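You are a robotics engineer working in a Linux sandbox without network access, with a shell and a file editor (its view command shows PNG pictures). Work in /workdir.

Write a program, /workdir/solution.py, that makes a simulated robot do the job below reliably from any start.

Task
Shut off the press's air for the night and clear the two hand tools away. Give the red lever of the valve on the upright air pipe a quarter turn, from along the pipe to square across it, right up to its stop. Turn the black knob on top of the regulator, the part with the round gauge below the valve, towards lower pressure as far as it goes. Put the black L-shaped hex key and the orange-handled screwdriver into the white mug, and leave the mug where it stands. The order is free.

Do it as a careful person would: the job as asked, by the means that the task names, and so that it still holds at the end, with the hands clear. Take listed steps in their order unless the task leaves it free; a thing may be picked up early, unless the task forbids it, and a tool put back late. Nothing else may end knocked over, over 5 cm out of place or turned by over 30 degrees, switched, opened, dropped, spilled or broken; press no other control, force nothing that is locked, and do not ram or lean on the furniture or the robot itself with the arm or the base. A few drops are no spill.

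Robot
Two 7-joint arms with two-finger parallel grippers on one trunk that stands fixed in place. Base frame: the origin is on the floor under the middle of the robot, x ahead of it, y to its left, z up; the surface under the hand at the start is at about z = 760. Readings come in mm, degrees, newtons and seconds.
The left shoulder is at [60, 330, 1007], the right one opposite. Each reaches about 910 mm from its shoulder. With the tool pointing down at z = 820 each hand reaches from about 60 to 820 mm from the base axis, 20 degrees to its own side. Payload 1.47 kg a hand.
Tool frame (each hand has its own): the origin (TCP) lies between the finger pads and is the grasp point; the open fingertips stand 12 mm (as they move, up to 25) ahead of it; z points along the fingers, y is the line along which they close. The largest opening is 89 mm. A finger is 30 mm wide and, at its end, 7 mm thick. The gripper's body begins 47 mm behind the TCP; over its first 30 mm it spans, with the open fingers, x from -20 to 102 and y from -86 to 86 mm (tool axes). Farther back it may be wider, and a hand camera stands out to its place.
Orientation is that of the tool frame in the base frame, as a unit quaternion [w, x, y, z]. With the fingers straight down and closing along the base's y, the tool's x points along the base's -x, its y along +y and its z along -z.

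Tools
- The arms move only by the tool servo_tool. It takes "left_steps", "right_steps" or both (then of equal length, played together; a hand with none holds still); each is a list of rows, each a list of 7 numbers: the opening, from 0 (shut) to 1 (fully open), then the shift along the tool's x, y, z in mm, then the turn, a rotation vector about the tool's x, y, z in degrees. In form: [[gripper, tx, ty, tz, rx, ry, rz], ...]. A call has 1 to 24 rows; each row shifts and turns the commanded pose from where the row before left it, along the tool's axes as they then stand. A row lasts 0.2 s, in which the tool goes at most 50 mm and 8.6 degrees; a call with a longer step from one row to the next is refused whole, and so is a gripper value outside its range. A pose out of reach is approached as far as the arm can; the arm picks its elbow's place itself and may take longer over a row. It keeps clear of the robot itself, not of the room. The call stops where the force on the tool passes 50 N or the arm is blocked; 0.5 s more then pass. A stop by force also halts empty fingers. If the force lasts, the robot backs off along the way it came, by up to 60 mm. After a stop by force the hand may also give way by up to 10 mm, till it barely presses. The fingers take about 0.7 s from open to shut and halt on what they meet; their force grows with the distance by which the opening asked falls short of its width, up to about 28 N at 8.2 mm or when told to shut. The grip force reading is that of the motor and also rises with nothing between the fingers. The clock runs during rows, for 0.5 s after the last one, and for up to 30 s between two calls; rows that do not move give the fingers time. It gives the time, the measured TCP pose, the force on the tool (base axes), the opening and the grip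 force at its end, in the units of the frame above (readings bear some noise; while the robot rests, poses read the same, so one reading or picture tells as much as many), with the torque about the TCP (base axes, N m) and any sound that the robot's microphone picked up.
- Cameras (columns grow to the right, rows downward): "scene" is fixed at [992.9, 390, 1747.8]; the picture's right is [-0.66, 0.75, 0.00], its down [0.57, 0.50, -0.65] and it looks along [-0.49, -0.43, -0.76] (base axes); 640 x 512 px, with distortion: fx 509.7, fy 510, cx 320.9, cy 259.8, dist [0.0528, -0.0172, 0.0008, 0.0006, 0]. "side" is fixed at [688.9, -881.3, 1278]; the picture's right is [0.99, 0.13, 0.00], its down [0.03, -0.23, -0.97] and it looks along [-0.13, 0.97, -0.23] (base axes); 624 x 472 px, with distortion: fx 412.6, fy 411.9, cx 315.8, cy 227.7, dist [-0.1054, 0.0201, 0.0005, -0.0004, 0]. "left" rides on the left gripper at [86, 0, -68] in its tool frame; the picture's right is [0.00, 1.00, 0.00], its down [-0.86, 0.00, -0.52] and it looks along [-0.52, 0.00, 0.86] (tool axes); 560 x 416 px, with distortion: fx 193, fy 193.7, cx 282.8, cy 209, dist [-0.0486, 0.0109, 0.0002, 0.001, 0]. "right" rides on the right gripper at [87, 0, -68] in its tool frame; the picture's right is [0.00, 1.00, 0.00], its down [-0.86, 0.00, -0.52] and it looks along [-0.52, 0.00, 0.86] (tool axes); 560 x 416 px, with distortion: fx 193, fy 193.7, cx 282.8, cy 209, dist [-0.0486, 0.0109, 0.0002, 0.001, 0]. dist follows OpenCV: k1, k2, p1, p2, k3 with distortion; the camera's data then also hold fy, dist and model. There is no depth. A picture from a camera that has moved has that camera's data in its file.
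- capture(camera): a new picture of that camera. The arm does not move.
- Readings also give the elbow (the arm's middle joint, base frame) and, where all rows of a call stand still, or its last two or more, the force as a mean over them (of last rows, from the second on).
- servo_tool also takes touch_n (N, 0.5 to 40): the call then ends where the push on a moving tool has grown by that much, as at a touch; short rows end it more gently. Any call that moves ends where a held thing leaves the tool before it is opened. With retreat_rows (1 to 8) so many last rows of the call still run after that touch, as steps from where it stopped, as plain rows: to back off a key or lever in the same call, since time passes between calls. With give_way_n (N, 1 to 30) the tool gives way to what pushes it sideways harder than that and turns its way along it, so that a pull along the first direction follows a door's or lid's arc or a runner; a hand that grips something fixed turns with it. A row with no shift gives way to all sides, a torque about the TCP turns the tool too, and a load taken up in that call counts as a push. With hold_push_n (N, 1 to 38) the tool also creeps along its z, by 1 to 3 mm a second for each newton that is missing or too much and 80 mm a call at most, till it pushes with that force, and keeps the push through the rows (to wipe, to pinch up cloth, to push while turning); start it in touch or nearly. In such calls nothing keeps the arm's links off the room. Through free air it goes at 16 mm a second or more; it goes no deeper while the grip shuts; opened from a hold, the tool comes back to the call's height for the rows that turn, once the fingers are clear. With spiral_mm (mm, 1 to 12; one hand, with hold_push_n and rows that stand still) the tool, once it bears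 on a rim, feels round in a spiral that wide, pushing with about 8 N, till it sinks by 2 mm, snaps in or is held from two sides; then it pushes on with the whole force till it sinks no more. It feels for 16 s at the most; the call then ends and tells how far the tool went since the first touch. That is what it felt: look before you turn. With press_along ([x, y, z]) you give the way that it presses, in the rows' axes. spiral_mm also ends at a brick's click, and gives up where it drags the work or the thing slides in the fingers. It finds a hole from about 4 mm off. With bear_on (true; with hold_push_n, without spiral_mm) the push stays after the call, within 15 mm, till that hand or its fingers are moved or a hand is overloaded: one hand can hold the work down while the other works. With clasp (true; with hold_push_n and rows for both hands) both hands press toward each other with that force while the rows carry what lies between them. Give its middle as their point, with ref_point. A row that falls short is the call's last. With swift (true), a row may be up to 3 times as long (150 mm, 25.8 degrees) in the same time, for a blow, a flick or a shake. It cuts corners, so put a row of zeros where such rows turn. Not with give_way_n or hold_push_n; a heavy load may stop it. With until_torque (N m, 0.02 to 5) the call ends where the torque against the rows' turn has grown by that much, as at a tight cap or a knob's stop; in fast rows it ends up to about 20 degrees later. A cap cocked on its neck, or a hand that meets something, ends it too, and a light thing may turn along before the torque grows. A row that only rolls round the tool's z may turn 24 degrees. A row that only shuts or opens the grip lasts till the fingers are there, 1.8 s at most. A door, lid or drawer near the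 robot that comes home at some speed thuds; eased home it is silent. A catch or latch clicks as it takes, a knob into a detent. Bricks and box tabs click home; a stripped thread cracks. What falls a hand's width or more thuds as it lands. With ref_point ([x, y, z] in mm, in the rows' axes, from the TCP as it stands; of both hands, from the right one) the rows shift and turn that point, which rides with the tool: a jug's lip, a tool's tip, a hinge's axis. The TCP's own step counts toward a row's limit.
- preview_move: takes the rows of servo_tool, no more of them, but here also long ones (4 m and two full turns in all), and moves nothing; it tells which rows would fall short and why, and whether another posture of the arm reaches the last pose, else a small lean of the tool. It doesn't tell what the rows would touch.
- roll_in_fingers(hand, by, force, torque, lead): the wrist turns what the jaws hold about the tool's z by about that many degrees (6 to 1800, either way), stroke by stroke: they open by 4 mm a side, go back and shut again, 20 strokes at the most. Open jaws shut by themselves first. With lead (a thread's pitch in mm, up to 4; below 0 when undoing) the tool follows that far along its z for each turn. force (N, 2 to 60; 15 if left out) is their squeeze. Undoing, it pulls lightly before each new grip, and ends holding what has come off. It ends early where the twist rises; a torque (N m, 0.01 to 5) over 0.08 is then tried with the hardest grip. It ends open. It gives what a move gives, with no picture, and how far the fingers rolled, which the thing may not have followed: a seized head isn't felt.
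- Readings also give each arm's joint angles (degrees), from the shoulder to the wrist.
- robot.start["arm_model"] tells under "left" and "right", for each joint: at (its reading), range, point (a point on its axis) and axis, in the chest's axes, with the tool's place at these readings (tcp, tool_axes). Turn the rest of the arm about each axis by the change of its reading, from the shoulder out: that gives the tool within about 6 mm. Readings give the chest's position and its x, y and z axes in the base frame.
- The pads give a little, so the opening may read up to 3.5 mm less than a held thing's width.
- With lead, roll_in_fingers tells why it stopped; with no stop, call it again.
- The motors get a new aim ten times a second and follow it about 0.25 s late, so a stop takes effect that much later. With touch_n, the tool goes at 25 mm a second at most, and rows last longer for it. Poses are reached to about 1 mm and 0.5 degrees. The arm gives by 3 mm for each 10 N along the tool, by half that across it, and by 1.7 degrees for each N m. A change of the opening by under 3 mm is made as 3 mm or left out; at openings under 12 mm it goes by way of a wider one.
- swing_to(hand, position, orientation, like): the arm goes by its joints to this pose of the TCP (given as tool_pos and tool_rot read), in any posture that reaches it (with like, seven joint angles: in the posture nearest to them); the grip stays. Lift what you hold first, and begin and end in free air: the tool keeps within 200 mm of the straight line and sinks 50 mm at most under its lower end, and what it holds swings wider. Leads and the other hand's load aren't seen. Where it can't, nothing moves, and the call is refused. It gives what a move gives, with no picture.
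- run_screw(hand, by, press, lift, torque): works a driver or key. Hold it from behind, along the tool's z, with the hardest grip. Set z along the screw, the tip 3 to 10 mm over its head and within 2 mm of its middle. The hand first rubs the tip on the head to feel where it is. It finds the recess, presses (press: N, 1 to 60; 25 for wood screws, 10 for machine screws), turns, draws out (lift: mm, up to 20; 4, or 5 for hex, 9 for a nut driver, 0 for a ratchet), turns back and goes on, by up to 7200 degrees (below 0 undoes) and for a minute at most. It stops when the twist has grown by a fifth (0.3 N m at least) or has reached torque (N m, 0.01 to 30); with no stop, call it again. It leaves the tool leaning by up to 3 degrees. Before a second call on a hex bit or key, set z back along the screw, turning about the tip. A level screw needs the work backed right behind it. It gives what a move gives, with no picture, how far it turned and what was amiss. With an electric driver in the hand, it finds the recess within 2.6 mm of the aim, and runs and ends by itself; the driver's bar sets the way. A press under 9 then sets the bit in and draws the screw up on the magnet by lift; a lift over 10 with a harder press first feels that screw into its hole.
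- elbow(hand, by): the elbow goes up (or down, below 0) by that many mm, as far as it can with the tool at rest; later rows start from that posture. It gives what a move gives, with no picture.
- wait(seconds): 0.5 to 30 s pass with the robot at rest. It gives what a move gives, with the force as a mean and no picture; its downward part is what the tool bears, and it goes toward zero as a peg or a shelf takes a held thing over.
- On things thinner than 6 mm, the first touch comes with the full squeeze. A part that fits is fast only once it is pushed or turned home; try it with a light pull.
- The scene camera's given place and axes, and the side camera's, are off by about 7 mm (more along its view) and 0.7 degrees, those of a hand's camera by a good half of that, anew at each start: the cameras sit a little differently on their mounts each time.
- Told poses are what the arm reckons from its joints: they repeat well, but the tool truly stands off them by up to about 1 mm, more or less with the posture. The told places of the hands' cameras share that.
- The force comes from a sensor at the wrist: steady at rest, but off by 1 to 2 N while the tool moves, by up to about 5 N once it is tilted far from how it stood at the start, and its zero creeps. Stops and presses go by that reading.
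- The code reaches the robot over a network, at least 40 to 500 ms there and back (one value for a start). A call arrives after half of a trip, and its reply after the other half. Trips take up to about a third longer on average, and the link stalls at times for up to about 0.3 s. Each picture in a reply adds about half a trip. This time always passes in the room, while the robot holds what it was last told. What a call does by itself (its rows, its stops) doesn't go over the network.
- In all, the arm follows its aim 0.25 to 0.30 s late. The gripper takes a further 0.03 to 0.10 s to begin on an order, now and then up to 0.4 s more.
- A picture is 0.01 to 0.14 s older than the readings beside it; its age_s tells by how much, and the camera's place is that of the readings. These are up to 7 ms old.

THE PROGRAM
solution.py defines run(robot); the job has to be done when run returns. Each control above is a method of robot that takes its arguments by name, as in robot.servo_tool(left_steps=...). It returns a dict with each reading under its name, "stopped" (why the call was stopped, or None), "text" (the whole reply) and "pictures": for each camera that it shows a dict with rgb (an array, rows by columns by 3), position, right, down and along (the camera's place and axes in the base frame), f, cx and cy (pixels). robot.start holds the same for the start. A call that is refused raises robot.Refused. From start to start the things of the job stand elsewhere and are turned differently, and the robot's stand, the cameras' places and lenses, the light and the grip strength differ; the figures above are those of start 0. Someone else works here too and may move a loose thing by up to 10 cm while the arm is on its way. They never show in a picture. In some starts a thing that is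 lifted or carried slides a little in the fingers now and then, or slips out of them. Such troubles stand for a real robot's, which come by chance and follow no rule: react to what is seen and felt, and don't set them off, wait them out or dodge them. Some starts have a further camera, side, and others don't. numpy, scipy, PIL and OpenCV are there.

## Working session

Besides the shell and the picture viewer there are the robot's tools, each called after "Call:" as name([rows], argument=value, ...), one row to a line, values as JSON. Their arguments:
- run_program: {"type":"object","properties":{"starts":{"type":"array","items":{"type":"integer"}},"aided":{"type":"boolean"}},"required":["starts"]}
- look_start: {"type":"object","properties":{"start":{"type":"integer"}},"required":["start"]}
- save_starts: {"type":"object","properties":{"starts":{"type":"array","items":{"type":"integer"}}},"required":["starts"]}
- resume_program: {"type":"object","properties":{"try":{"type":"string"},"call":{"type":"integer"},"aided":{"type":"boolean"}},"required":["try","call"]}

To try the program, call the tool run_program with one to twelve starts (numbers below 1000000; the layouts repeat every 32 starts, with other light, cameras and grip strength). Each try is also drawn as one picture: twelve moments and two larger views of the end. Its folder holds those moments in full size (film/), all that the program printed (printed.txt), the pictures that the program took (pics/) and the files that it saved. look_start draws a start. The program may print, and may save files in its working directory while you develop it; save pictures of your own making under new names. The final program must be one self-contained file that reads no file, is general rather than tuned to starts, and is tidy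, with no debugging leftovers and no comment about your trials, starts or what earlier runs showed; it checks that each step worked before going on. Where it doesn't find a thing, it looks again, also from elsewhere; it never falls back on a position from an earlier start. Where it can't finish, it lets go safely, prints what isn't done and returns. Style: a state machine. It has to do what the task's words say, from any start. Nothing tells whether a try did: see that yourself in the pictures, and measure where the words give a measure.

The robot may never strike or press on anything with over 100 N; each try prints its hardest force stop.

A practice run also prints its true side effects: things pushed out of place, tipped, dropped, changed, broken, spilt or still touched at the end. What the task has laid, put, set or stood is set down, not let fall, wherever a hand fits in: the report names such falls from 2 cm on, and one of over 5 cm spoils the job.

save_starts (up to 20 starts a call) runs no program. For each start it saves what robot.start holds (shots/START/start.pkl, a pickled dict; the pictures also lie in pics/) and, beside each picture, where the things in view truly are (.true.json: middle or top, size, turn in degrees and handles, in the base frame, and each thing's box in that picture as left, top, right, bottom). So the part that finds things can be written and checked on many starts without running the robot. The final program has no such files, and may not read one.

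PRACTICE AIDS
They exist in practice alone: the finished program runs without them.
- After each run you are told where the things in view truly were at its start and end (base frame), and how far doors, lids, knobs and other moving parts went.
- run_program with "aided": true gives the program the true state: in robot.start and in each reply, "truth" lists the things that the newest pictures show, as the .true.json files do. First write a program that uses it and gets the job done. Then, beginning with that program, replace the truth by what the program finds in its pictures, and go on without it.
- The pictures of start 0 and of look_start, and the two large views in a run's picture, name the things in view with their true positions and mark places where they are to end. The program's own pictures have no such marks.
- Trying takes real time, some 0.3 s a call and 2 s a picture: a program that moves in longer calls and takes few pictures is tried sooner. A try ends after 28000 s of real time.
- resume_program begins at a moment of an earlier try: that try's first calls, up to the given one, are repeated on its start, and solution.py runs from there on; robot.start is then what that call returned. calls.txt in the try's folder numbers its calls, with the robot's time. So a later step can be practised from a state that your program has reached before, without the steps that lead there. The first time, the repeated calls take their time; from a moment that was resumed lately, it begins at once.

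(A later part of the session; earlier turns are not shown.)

Call:
run_program(starts=[18,3,16,20,25,2,28,30,21,12], aided=true)

```text
start 18: the program ran to its end; ended at 162 s after 104 calls; force stops 0; side effects: none; picture: runs/018_start18/film.png
truly, at the start (base frame, mm): red air valve middle [871.0, 100.0, 1179.0], turned to 0.0 degrees (shut 90.0, open 0.0); pressure knob middle [900.0, 5.0, 971.0], turned to 200.0 degrees (shut 0.0, open 320.0); hex key middle [768.0, -167.0, 762.0], turned 30.0 degrees; mug middle [323.0, 70.0, 807.0], turned 37.0 degrees; cross screwdriver middle [421.0, -137.0, 775.0], turned 29.0 degrees
truly, at the end (base frame, mm): red air valve middle [871.0, 100.0, 1179.0], turned to 0.0 degrees (shut 90.0, open 0.0); pressure knob middle [900.0, 5.0, 971.0], turned to 200.0 degrees (shut 0.0, open 320.0); hex key middle [305.0, 73.0, 811.0], turned -38.0 degrees; mug middle [323.0, 70.0, 807.0], turned 37.0 degrees; cross screwdriver middle [291.0, 56.0, 857.0], turned -1.0 degrees
truly, parts that move: red air valve turns from 90 (shut) to 0 (open) degrees: 0 at the start, 0 to 0 on the way, 0 at the end; pressure knob turns from 0 (shut) to 320 (open) degrees: 200 at the start, 200 to 200 on the way, 200 at the end; gauge needle turns from 0 (shut) to 270 (open) degrees: 135 at the start, 135 to 135 on the way, 135 at the end
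driver [417.0, -136.0, 896.0] 29.0 1
t=132 lifted | left [367.1, -164.7, 908.0] F [0.0, 0.2, -1.1] T [-0.03, 0.03, 0.0] w 33.6 27.8  
   inhand lifted [-57.6  -0.4  12. ] want [-57.    0.   14.6] handle [-1.1  0.1 13. ] 1
      moved cross screwdriver [258.0, 59.0, 971.0] -2.0 61
t=135 over | left [240.5, 59.5, 1027.3] F [-3.1, -0.5, -1.1] T [0.04, -0.18, -0.06] w 33.6 27.9  
   inhand over [-57.7  -0.4  12.2] want [-57.    0.   14.6] handle [-1.3  0.5 12.7] 61
      moved cross screwdriver [291.0, 59.0, 861.0] -2.0 60
t=142 inside [-2.1  0.1 -0.6] | left [272.7, 59.0, 917.1] F [-2.9, 0.1, -1.2] T [0.01, -0.15, 0.0] w 33.6 27.4 stopped in row 4 (left hand): the force on the tool changed by as much 
   inhand inside [-57.9   0.1  11.5] want [-57.    0.   14.6] handle [-0.9 -0.  12.8] 60
      moved cross screwdriver [291.0, 56.0, 857.0] -1.0 56
t=143 released | left [273.1, 58.8, 917.4] F [-2.9, -0.1, -0.4] T [0.02, -0.15, -0.02] w 52.4 0.0  
PUT [291.0, 56.0, 857.0] 56 [763.0, 951.0]
.........................................................................................................................................................................................................................................................................................................................................................................................................................................................................................................................................................................................................................................................................................................................................................................................................................................................................................................................................................................................................................................................................................................................................................................................................................................................................................................................................................................................................................................................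...................................................................................................

start 3: the program ran to its end; ended at 182 s after 102 calls; force stops 0; side effects: none; picture: runs/018_start3/film.png
truly, at the start (base frame, mm): red air valve middle [821.0, 50.0, 1179.0], turned to 0.0 degrees (shut 90.0, open 0.0); pressure knob middle [850.0, -45.0, 971.0], turned to 200.0 degrees (shut 0.0, open 320.0); hex key middle [652.0, 10.0, 762.0], turned -175.0 degrees; mug middle [448.0, 3.0, 807.0], turned 45.0 degrees; cross screwdriver middle [436.0, -329.0, 775.0], turned -87.0 degrees
truly, at the end (base frame, mm): red air valve middle [821.0, 50.0, 1179.0], turned to 0.0 degrees (shut 90.0, open 0.0); pressure knob middle [850.0, -45.0, 971.0], turned to 200.0 degrees (shut 0.0, open 320.0); hex key middle [433.0, 3.0, 811.0], turned -45.0 degrees; mug middle [448.0, 2.0, 807.0], turned 45.0 degrees; cross screwdriver middle [412.0, 12.0, 861.0], turned -42.0 degrees
truly, parts that move: red air valve turns from 90 (shut) to 0 (open) degrees: 0 at the start, 0 to 0 on the way, 0 at the end; pressure knob turns from 0 (shut) to 320 (open) degrees: 200 at the start, 200 to 200 on the way, 200 at the end; gauge needle turns from 0 (shut) to 270 (open) degrees: 135 at the start, 135 to 135 on the way, 135 at the end
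2.0, -200.0, 896.0] -87.0 1
t=155 lifted | right [520.9, -143.7, 911.7] F [-0.1, -0.1, -1.3] T [0.06, -0.01, -0.02] w 31.9 28.4  
   inhand lifted [-56.3   0.7  16.9] want [-57.    0.3  18. ] handle [-0.2  0.6 15.8] 1
      moved cross screwdriver [396.0, 23.0, 972.0] -40.0 63
t=159 over | right [385.8, 31.3, 1029.5] F [-0.1, -1.2, -2.4] T [0.24, 0.11, -0.14] w 31.9 27.6  
   inhand over [-56.6   0.9  16.5] want [-57.    0.3  18. ] handle [-0.2  0.3 15.1] 63
      moved cross screwdriver [421.0, 2.0, 862.0] -41.0 62
t=166 inside [-1.1  1.1 -0.2] | right [410.6, 10.5, 919.2] F [-0.2, -1.2, -2.0] T [0.25, 0.12, -0.14] w 31.9 27.7 stopped in row 4 (right hand): the force on the tool changed by as muc 
   inhand inside [-56.5   0.9  16.2] want [-57.    0.3  18. ] handle [ 0.3 -0.4 15.4] 62
      moved cross screwdriver [412.0, 12.0, 861.0] -42.0 47
t=167 released | right [410.6, 10.5, 919.3] F [-0.3, -1.4, -1.5] T [0.25, 0.1, -0.16] w 52.1 0.0  
PUT [412.0, 12.0, 861.0] 47 [775.0, 947.0]
.........................................................................................................................................................................................................................................................................................................................................................................................................................................................................................................................................................................................................................................................................................................................................................................................................................................................................................................................................................................................................................................................................................................................................................................................................................................................................................................................................................................................................................................................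...................................................................................................

start 16: the program ran to its end; ended at 171 s after 101 calls; force stops 0; side effects: none; picture: runs/018_start16/film.png
truly, at the start (base frame, mm): red air valve middle [821.0, 250.0, 1179.0], turned to 0.0 degrees (shut 90.0, open 0.0); pressure knob middle [850.0, 155.0, 971.0], turned to 200.0 degrees (shut 0.0, open 320.0); hex key middle [681.0, -51.0, 762.0], turned 22.0 degrees; mug middle [335.0, 306.0, 807.0], turned 39.0 degrees; cross screwdriver middle [496.0, 209.0, 775.0], turned 115.0 degrees
truly, at the end (base frame, mm): red air valve middle [821.0, 250.0, 1179.0], turned to 0.0 degrees (shut 90.0, open 0.0); pressure knob middle [850.0, 155.0, 971.0], turned to 200.0 degrees (shut 0.0, open 320.0); hex key middle [312.0, 302.0, 814.0], turned -33.0 degrees; mug middle [335.0, 306.0, 807.0], turned 39.0 degrees; cross screwdriver middle [318.0, 312.0, 857.0], turned -83.0 degrees
truly, parts that move: red air valve turns from 90 (shut) to 0 (open) degrees: 0 at the start, 0 to 0 on the way, 0 at the end; pressure knob turns from 0 (shut) to 320 (open) degrees: 200 at the start, 200 to 200 on the way, 200 at the end; gauge needle turns from 0 (shut) to 270 (open) degrees: 135 at the start, 135 to 135 on the way, 135 at the end
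r [438.0, 39.0, 895.0] 114.0 1
t=138 lifted | right [462.1, -12.9, 907.2] F [0.0, -0.2, -0.9] T [-0.01, -0.01, 0.0] w 33.6 27.8  
   inhand lifted [-57.2  -0.1  12.1] want [-57.    0.   14.6] handle [-1.3  0.6 11.2] 1
      moved cross screwdriver [311.0, 342.0, 968.0] -82.0 62
t=147 over | right [309.0, 360.8, 1025.8] F [-0.1, -0.4, -0.9] T [0.02, 0.01, -0.01] w 33.6 27.3  
   inhand over [-58.8  -1.3  11.2] want [-57.    0.   14.6] handle [-2.8  0.5 11. ] 62
      moved cross screwdriver [317.0, 311.0, 862.0] -82.0 62
t=153 inside [0.5 2.1 1.6] | right [315.3, 329.3, 919.3] F [0.1, 0.0, 0.2] T [-0.06, 0.03, 0.02] w 33.6 27.5 stopped in row 4 (right hand): the force on the tool changed by as muc 
   inhand inside [-59.   -1.4  11.9] want [-57.    0.   14.6] handle [-2.  -0.8 11.4] 62
      moved cross screwdriver [318.0, 312.0, 857.0] -83.0 55
t=155 released | right [315.3, 329.3, 919.3] F [0.2, 0.0, 0.3] T [-0.04, 0.03, 0.03] w 51.7 0.0  
PUT [318.0, 312.0, 857.0] 55 [763.0, 950.0]
.........................................................................................................................................................................................................................................................................................................................................................................................................................................................................................................................................................................................................................................................................................................................................................................................................................................................................................................................................................................................................................................................................................................................................................................................................................................................................................................................................................................................................................................................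...................................................................................................

start 20: the program ran to its end; ended at 228 s after 108 calls; force stops 0; side effects: none; picture: runs/018_start20/film.png
truly, at the start (base frame, mm): red air valve middle [821.0, 250.0, 1179.0], turned to 0.0 degrees (shut 90.0, open 0.0); pressure knob middle [850.0, 155.0, 971.0], turned to 200.0 degrees (shut 0.0, open 320.0); hex key middle [370.0, 230.0, 762.0], turned -86.0 degrees; mug middle [405.0, 91.0, 807.0], turned 116.0 degrees; cross screwdriver middle [471.0, -99.0, 775.0], turned 35.0 degrees
truly, at the end (base frame, mm): red air valve middle [821.0, 250.0, 1179.0], turned to 0.0 degrees (shut 90.0, open 0.0); pressure knob middle [850.0, 155.0, 971.0], turned to 200.0 degrees (shut 0.0, open 320.0); hex key middle [403.0, 70.0, 813.0], turned 51.0 degrees; mug middle [405.0, 91.0, 807.0], turned 116.0 degrees; cross screwdriver middle [399.0, 64.0, 857.0], turned 39.0 degrees
truly, parts that move: red air valve turns from 90 (shut) to 0 (open) degrees: 0 at the start, 0 to 0 on the way, 0 at the end; pressure knob turns from 0 (shut) to 320 (open) degrees: 200 at the start, 200 to 200 on the way, 200 at the end; gauge needle turns from 0 (shut) to 270 (open) degrees: 135 at the start, 135 to 135 on the way, 135 at the end
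 screwdriver [577.0, 88.0, 895.0] 35.0 2
t=194 lifted | left [531.2, 56.1, 910.2] F [0.3, -0.4, -1.1] T [0.06, 0.06, -0.02] w 33.6 28.0  
   inhand lifted [-57.8  -0.1   3.2] want [-58.5  -0.    5.1] handle [-2.8  0.  13.9] 1
      moved cross screwdriver [375.0, 42.0, 971.0] 40.0 62
t=198 over | left [364.2, 33.1, 1027.9] F [0.7, -0.7, -1.4] T [0.0, 0.09, -0.14] w 33.6 27.9  
   inhand over [-58.5  -0.3   3.4] want [-58.5  -0.    5.1] handle [-3.  -0.3 13.7] 62
      moved cross screwdriver [399.0, 63.0, 862.0] 40.0 62
t=206 inside [-1.2 -1.4  0.4] | left [388.3, 53.2, 918.7] F [0.6, -0.6, -0.1] T [0.04, 0.03, -0.14] w 33.6 28.0 stopped in row 4 (left hand): the force on the tool changed by as much 
   inhand inside [-58.4   0.4   3. ] want [-58.5  -0.    5.1] handle [-2.5  0.3 14.6] 62
      moved cross screwdriver [399.0, 64.0, 857.0] 39.0 55
t=208 released | left [388.3, 53.2, 918.7] F [0.9, -0.3, -0.1] T [0.01, 0.04, -0.13] w 51.3 0.0  
PUT [399.0, 64.0, 857.0] 55 [763.0, 950.0]
.........................................................................................................................................................................................................................................................................................................................................................................................................................................................................................................................................................................................................................................................................................................................................................................................................................................................................................................................................................................................................................................................................................................................................................................................................................................................................................................................................................................................................................................................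...................................................................................................

start 25: the program ran to its end; ended at 163 s after 99 calls; force stops 0; side effects: none; picture: runs/018_start25/film.png
truly, at the start (base frame, mm): red air valve middle [871.0, 0.0, 1179.0], turned to 0.0 degrees (shut 90.0, open 0.0); pressure knob middle [900.0, -95.0, 971.0], turned to 200.0 degrees (shut 0.0, open 320.0); hex key middle [621.0, -80.0, 762.0], turned 109.0 degrees; mug middle [348.0, -75.0, 807.0], turned -32.0 degrees; cross screwdriver middle [816.0, -189.0, 775.0], turned 53.0 degrees
truly, at the end (base frame, mm): red air valve middle [871.0, 0.0, 1179.0], turned to 0.0 degrees (shut 90.0, open 0.0); pressure knob middle [900.0, -95.0, 971.0], turned to 200.0 degrees (shut 0.0, open 320.0); hex key middle [332.0, -75.0, 808.0], turned 135.0 degrees; mug middle [348.0, -74.0, 807.0], turned -32.0 degrees; cross screwdriver middle [350.0, -70.0, 857.0], turned 164.0 degrees
truly, parts that move: red air valve turns from 90 (shut) to 0 (open) degrees: 0 at the start, 0 to 0 on the way, 0 at the end; pressure knob turns from 0 (shut) to 320 (open) degrees: 200 at the start, 200 to 200 on the way, 200 at the end; gauge needle turns from 0 (shut) to 270 (open) degrees: 135 at the start, 135 to 135 on the way, 135 at the end
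 -290.0, 911.0] F [-0.2, -0.8, -1.5] T [0.1, -0.02, 0.01] w 33.2 27.7  
   inhand lifted [-53.7   0.3  26.6] want [-52.9  -0.   28.8] handle [ 1.2 -0.5 14. ] 2
      moved cross screwdriver [381.0, -83.0, 973.0] 161.0 62
t=146 over | right [393.8, -87.8, 1029.8] F [-0.4, -0.8, -1.5] T [0.07, -0.12, 0.1] w 32.8 27.8  
   inhand over [-51.7  -0.3  27.2] want [-52.9  -0.   28.8] handle [ 3.3 -0.6 15.5] 62
      moved cross screwdriver [349.0, -72.0, 862.0] 161.0 62
t=153 inside [ 0.7 -0.7 -1. ] | right [362.6, -76.7, 918.7] F [-0.3, -0.7, -0.3] T [0.07, -0.03, 0.09] w 32.8 28.2 stopped in row 4 (right hand): the force on the tool changed by as muc 
   inhand inside [-52.    0.2  26.7] want [-52.9  -0.   28.8] handle [ 2.9 -0.2 14.9] 62
      moved hex key [332.0, -75.0, 808.0] 135.0 59
      moved cross screwdriver [350.0, -70.0, 857.0] 164.0 57
t=154 released | right [362.7, -76.7, 918.7] F [0.0, -0.8, -0.9] T [0.05, -0.11, 0.08] w 52.0 0.1  
PUT [350.0, -70.0, 857.0] 57 [762.0, 952.0]
.........................................................................................................................................................................................................................................................................................................................................................................................................................................................................................................................................................................................................................................................................................................................................................................................................................................................................................................................................................................................................................................................................................................................................................................................................................................................................................................................................................................................................................................................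...................................................................................................

start 2: the program ran to its end; ended at 168 s after 87 calls; force stops 0; side effects: none; picture: runs/018_start2/film.png
truly, at the start (base frame, mm): red air valve middle [871.0, 200.0, 1179.0], turned to 0.0 degrees (shut 90.0, open 0.0); pressure knob middle [900.0, 105.0, 971.0], turned to 200.0 degrees (shut 0.0, open 320.0); hex key middle [808.0, 79.0, 762.0], turned -82.0 degrees; mug middle [353.0, 142.0, 807.0], turned -61.0 degrees; cross screwdriver middle [669.0, 43.0, 775.0], turned 17.0 degrees
truly, at the end (base frame, mm): red air valve middle [871.0, 200.0, 1179.0], turned to 0.0 degrees (shut 90.0, open 0.0); pressure knob middle [900.0, 105.0, 971.0], turned to 200.0 degrees (shut 0.0, open 320.0); hex key middle [336.0, 163.0, 813.0], turned -3.0 degrees; mug middle [353.0, 142.0, 807.0], turned -61.0 degrees; cross screwdriver middle [328.0, 165.0, 857.0], turned -22.0 degrees
truly, parts that move: red air valve turns from 90 (shut) to 0 (open) degrees: 0 at the start, 0 to 0 on the way, 0 at the end; pressure knob turns from 0 (shut) to 320 (open) degrees: 200 at the start, 200 to 200 on the way, 200 at the end; gauge needle turns from 0 (shut) to 270 (open) degrees: 135 at the start, 135 to 135 on the way, 135 at the end
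 screwdriver [669.0, 43.0, 895.0] 16.0 1
t=139 lifted | right [611.8, 25.2, 911.2] F [0.2, -0.2, -0.9] T [0.01, 0.04, 0.01] w 33.5 27.8  
   inhand lifted [48.5 -0.3 38.3] want [46.8  0.  41.1] handle [-2.7 -1.7 15.5] 1
      moved cross screwdriver [296.0, 175.0, 971.0] -22.0 62
t=143 over | right [282.4, 180.4, 1031.3] F [-0.1, -0.5, -0.7] T [0.07, -0.02, -0.04] w 33.5 28.4  
   inhand over [47.7  0.4 39.7] want [46.8  0.  41.1] handle [-3.7 -0.4 15.6] 62
      moved cross screwdriver [327.0, 164.0, 862.0] -21.0 63
t=150 inside [-2.   0.6  0.5] | right [312.7, 169.4, 922.4] F [-0.2, -0.3, 0.2] T [0.06, -0.06, -0.04] w 32.5 28.4 stopped in row 4 (right hand): the force on the tool changed by as muc 
   inhand inside [48.4  0.2 39.2] want [46.8  0.  41.1] handle [-3.1 -0.7 15.3] 63
      moved cross screwdriver [328.0, 165.0, 857.0] -22.0 55
t=152 released | right [312.7, 169.4, 922.4] F [-0.1, -0.6, 0.2] T [0.08, -0.03, -0.06] w 51.6 0.0  
PUT [328.0, 165.0, 857.0] 55 [764.0, 950.0]
.........................................................................................................................................................................................................................................................................................................................................................................................................................................................................................................................................................................................................................................................................................................................................................................................................................................................................................................................................................................................................................................................................................................................................................................................................................................................................................................................................................................................................................................................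...................................................................................................

start 28: the program ran to its end; ended at 139 s after 88 calls; force stops 0; side effects: none; picture: runs/018_start28/film.png
truly, at the start (base frame, mm): red air valve middle [871.0, 200.0, 1179.0], turned to 0.0 degrees (shut 90.0, open 0.0); pressure knob middle [900.0, 105.0, 971.0], turned to 200.0 degrees (shut 0.0, open 320.0); hex key middle [799.0, 91.0, 762.0], turned -20.0 degrees; mug middle [460.0, 12.0, 807.0], turned 64.0 degrees; cross screwdriver middle [567.0, -54.0, 775.0], turned 80.0 degrees
truly, at the end (base frame, mm): red air valve middle [871.0, 200.0, 1179.0], turned to 0.0 degrees (shut 90.0, open 0.0); pressure knob middle [900.0, 105.0, 971.0], turned to 200.0 degrees (shut 0.0, open 320.0); hex key middle [437.0, -8.0, 811.0], turned 41.0 degrees; mug middle [460.0, 12.0, 807.0], turned 64.0 degrees; cross screwdriver middle [461.0, -19.0, 857.0], turned 116.0 degrees
truly, parts that move: red air valve turns from 90 (shut) to 0 (open) degrees: 0 at the start, 0 to 0 on the way, 0 at the end; pressure knob turns from 0 (shut) to 320 (open) degrees: 200 at the start, 200 to 200 on the way, 200 at the end; gauge needle turns from 0 (shut) to 270 (open) degrees: 135 at the start, 135 to 135 on the way, 135 at the end
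567.0, -53.0, 895.0] 81.0 1
t=116 lifted | right [558.0, -110.3, 907.7] F [-0.1, -0.1, -0.7] T [-0.02, -0.01, 0.01] w 33.2 27.4  
   inhand lifted [-58.    0.2  12.7] want [-57.   -0.   14.6] handle [-1.4 -0.8 11.7] 1
      moved cross screwdriver [477.0, -47.0, 971.0] 121.0 62
t=119 over | right [486.0, -62.6, 1027.4] F [-0.8, 0.8, 1.6] T [0.19, 0.09, 0.03] w 33.2 27.8  
   inhand over [-58.    0.1  12. ] want [-57.   -0.   14.6] handle [-1.7 -0.2 12.1] 62
      moved cross screwdriver [462.0, -21.0, 867.0] 120.0 61
t=126 inside [ 1.8 -3.1  5.8] | right [470.4, -36.6, 923.5] F [-0.5, 1.3, 2.2] T [0.25, 0.08, -0.01] w 33.2 27.5 stopped in row 4 (right hand): the force on the tool changed by as muc 
   inhand inside [-57.9  -0.3  12.4] want [-57.   -0.   14.6] handle [-1.6 -0.7 12.5] 61
      moved cross screwdriver [461.0, -19.0, 857.0] 116.0 55
t=126 released | right [470.5, -36.6, 923.4] F [-0.6, 0.9, 2.5] T [0.2, 0.11, 0.01] w 52.4 0.0  
PUT [461.0, -19.0, 857.0] 55 [764.0, 950.0]
.........................................................................................................................................................................................................................................................................................................................................................................................................................................................................................................................................................................................................................................................................................................................................................................................................................................................................................................................................................................................................................................................................................................................................................................................................................................................................................................................................................................................................................................................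...................................................................................................

start 30: the program ran to its end; ended at 148 s after 89 calls; force stops 0; side effects: none; picture: runs/018_start30/film.png
truly, at the start (base frame, mm): red air valve middle [821.0, 150.0, 1179.0], turned to 0.0 degrees (shut 90.0, open 0.0); pressure knob middle [850.0, 55.0, 971.0], turned to 200.0 degrees (shut 0.0, open 320.0); hex key middle [803.0, 51.0, 762.0], turned -74.0 degrees; mug middle [299.0, -139.0, 807.0], turned -163.0 degrees; cross screwdriver middle [478.0, -9.0, 775.0], turned 122.0 degrees
truly, at the end (base frame, mm): red air valve middle [821.0, 150.0, 1179.0], turned to 0.0 degrees (shut 90.0, open 0.0); pressure knob middle [850.0, 55.0, 971.0], turned to 200.0 degrees (shut 0.0, open 320.0); hex key middle [304.0, -133.0, 812.0], turned 26.0 degrees; mug middle [299.0, -139.0, 807.0], turned -163.0 degrees; cross screwdriver middle [310.0, -151.0, 857.0], turned 62.0 degrees
truly, parts that move: red air valve turns from 90 (shut) to 0 (open) degrees: 0 at the start, 0 to 0 on the way, 0 at the end; pressure knob turns from 0 (shut) to 320 (open) degrees: 200 at the start, 200 to 200 on the way, 200 at the end; gauge needle turns from 0 (shut) to 270 (open) degrees: 135 at the start, 135 to 135 on the way, 135 at the end
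[478.0, -10.0, 894.0] 122.0 0
t=121 lifted | left [508.6, -57.6, 907.0] F [0.1, -0.1, -1.0] T [0.0, 0.0, 0.0] w 33.3 28.1  
   inhand lifted [-56.6   0.9  13.1] want [-57.   -0.   14.6] handle [ 0.1  0.8 14. ] 0
      moved cross screwdriver [291.0, -178.0, 971.0] 60.0 61
t=125 over | left [283.2, -191.9, 1026.4] F [-0.1, 0.7, -0.7] T [-0.01, -0.01, 0.05] w 33.3 27.7  
   inhand over [-57.    0.1  13.5] want [-57.   -0.   14.6] handle [ 0.2  0.4 13.5] 61
      moved cross screwdriver [307.0, -150.0, 861.0] 60.0 61
t=132 inside [-0.6 -1.7 -0.6] | left [299.4, -164.2, 917.1] F [-0.5, 0.3, 0.2] T [0.03, -0.06, 0.06] w 33.3 27.6 stopped in row 4 (left hand): the force on the tool changed by as much 
   inhand inside [-56.8   0.5  13.5] want [-57.   -0.   14.6] handle [-0.5  0.6 13.7] 61
      moved cross screwdriver [310.0, -151.0, 857.0] 62.0 56
t=133 released | left [299.4, -164.2, 917.1] F [-0.3, 0.4, 0.1] T [0.01, -0.03, 0.06] w 52.4 0.1  
PUT [310.0, -151.0, 857.0] 56 [763.0, 951.0]
.........................................................................................................................................................................................................................................................................................................................................................................................................................................................................................................................................................................................................................................................................................................................................................................................................................................................................................................................................................................................................................................................................................................................................................................................................................................................................................................................................................................................................................................................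...................................................................................................

start 21: the program ran to its end; ended at 187 s after 92 calls; force stops 0; side effects: none; picture: runs/018_start21/film.png
truly, at the start (base frame, mm): red air valve middle [821.0, 50.0, 1179.0], turned to 0.0 degrees (shut 90.0, open 0.0); pressure knob middle [850.0, -45.0, 971.0], turned to 200.0 degrees (shut 0.0, open 320.0); hex key middle [767.0, 31.0, 762.0], turned 48.0 degrees; mug middle [373.0, -91.0, 807.0], turned 40.0 degrees; cross screwdriver middle [531.0, -249.0, 775.0], turned -126.0 degrees
truly, at the end (base frame, mm): red air valve middle [821.0, 50.0, 1179.0], turned to 0.0 degrees (shut 90.0, open 0.0); pressure knob middle [850.0, -45.0, 971.0], turned to 200.0 degrees (shut 0.0, open 320.0); hex key middle [351.0, -105.0, 807.0], turned -31.0 degrees; mug middle [373.0, -91.0, 807.0], turned 40.0 degrees; cross screwdriver middle [334.0, -82.0, 861.0], turned -40.0 degrees
truly, parts that move: red air valve turns from 90 (shut) to 0 (open) degrees: 0 at the start, 0 to 0 on the way, 0 at the end; pressure knob turns from 0 (shut) to 320 (open) degrees: 200 at the start, 200 to 200 on the way, 200 at the end; gauge needle turns from 0 (shut) to 270 (open) degrees: 135 at the start, 135 to 135 on the way, 135 at the end
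 -249.0, 896.0] -123.0 2
t=147 lifted | right [561.0, -201.5, 908.3] F [0.2, 0.1, -1.3] T [0.02, 0.03, -0.01] w 33.2 28.5  
   inhand lifted [-56.7  -0.3  12.5] want [-57.   -0.   14.6] handle [ 0.5 -0.3 11.3] 2
      moved cross screwdriver [320.0, -71.0, 972.0] -40.0 63
t=153 over | right [307.5, -60.1, 1027.1] F [-0.5, -0.4, -1.3] T [0.1, 0.03, -0.08] w 33.2 28.7  
   inhand over [-57.5   0.5  12.1] want [-57.   -0.   14.6] handle [-0.6 -0.1 11.4] 63
      moved cross screwdriver [344.0, -91.0, 867.0] -40.0 62
t=161 inside [-1.7  1.5  5.2] | right [331.5, -79.9, 922.9] F [-0.8, -0.4, -0.1] T [0.05, 0.0, -0.09] w 33.2 27.8 stopped in row 4 (right hand): the force on the tool changed by as muc 
   inhand inside [-57.   -0.3  12.7] want [-57.   -0.   14.6] handle [-0.5 -0.3 11.2] 62
      moved cross screwdriver [334.0, -82.0, 861.0] -40.0 45
t=163 released | right [331.4, -79.9, 922.8] F [-0.4, -0.3, -0.6] T [0.1, 0.05, -0.05] w 52.4 0.1  
PUT [334.0, -82.0, 861.0] 45 [778.0, 944.0]
.........................................................................................................................................................................................................................................................................................................................................................................................................................................................................................................................................................................................................................................................................................................................................................................................................................................................................................................................................................................................................................................................................................................................................................................................................................................................................................................................................................................................................................................................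...................................................................................................

start 12: the program ran to its end; ended at 182 s after 94 calls; force stops 0; side effects: none; picture: runs/018_start12/film.png
truly, at the start (base frame, mm): red air valve middle [821.0, 250.0, 1179.0], turned to 0.0 degrees (shut 90.0, open 0.0); pressure knob middle [850.0, 155.0, 971.0], turned to 200.0 degrees (shut 0.0, open 320.0); hex key middle [752.0, 36.0, 762.0], turned -174.0 degrees; mug middle [283.0, 291.0, 807.0], turned 164.0 degrees; cross screwdriver middle [449.0, -124.0, 775.0], turned -1.0 degrees
truly, at the end (base frame, mm): red air valve middle [821.0, 250.0, 1179.0], turned to 0.0 degrees (shut 90.0, open 0.0); pressure knob middle [850.0, 155.0, 971.0], turned to 200.0 degrees (shut 0.0, open 320.0); hex key middle [307.0, 295.0, 812.0], turned -104.0 degrees; mug middle [283.0, 291.0, 807.0], turned 164.0 degrees; cross screwdriver middle [283.0, 280.0, 857.0], turned 19.0 degrees
truly, parts that move: red air valve turns from 90 (shut) to 0 (open) degrees: 0 at the start, 0 to 0 on the way, 0 at the end; pressure knob turns from 0 (shut) to 320 (open) degrees: 200 at the start, 200 to 200 on the way, 200 at the end; gauge needle turns from 0 (shut) to 270 (open) degrees: 135 at the start, 135 to 135 on the way, 135 at the end
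driver [449.0, -123.0, 895.0] -1.0 1
t=147 lifted | left [391.5, -122.2, 907.4] F [0.0, 0.0, -0.9] T [0.01, 0.02, 0.0] w 33.3 27.7  
   inhand lifted [-57.6  -0.7  12.2] want [-57.   -0.   14.6] handle [-0.6 -0.8 11.4] 1
      moved cross screwdriver [253.0, 270.0, 971.0] 20.0 62
t=152 over | left [237.3, 263.8, 1026.8] F [0.0, -0.1, -1.0] T [-0.01, 0.03, -0.01] w 33.3 28.1  
   inhand over [-58.2   0.2  12.3] want [-57.   -0.   14.6] handle [-1.  -0.4 12.1] 62
      moved cross screwdriver [284.0, 280.0, 862.0] 20.0 61
t=159 inside [-2.  -0.5 -0. ] | left [267.4, 274.0, 917.7] F [0.1, 0.4, 0.0] T [0.02, -0.05, 0.03] w 33.3 27.7 stopped in row 4 (left hand): the force on the tool changed by as much 
   inhand inside [-57.2  -0.   11.9] want [-57.   -0.   14.6] handle [-1.   0.4 11.9] 61
      moved cross screwdriver [283.0, 280.0, 857.0] 19.0 55
t=161 released | left [267.1, 274.0, 917.8] F [0.2, 0.2, 0.0] T [-0.03, 0.01, 0.03] w 52.4 0.1  
PUT [283.0, 280.0, 857.0] 55 [764.0, 950.0]
.........................................................................................................................................................................................................................................................................................................................................................................................................................................................................................................................................................................................................................................................................................................................................................................................................................................................................................................................................................................................................................................................................................................................................................................................................................................................................................................................................................................................................................................................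...................................................................................................
```

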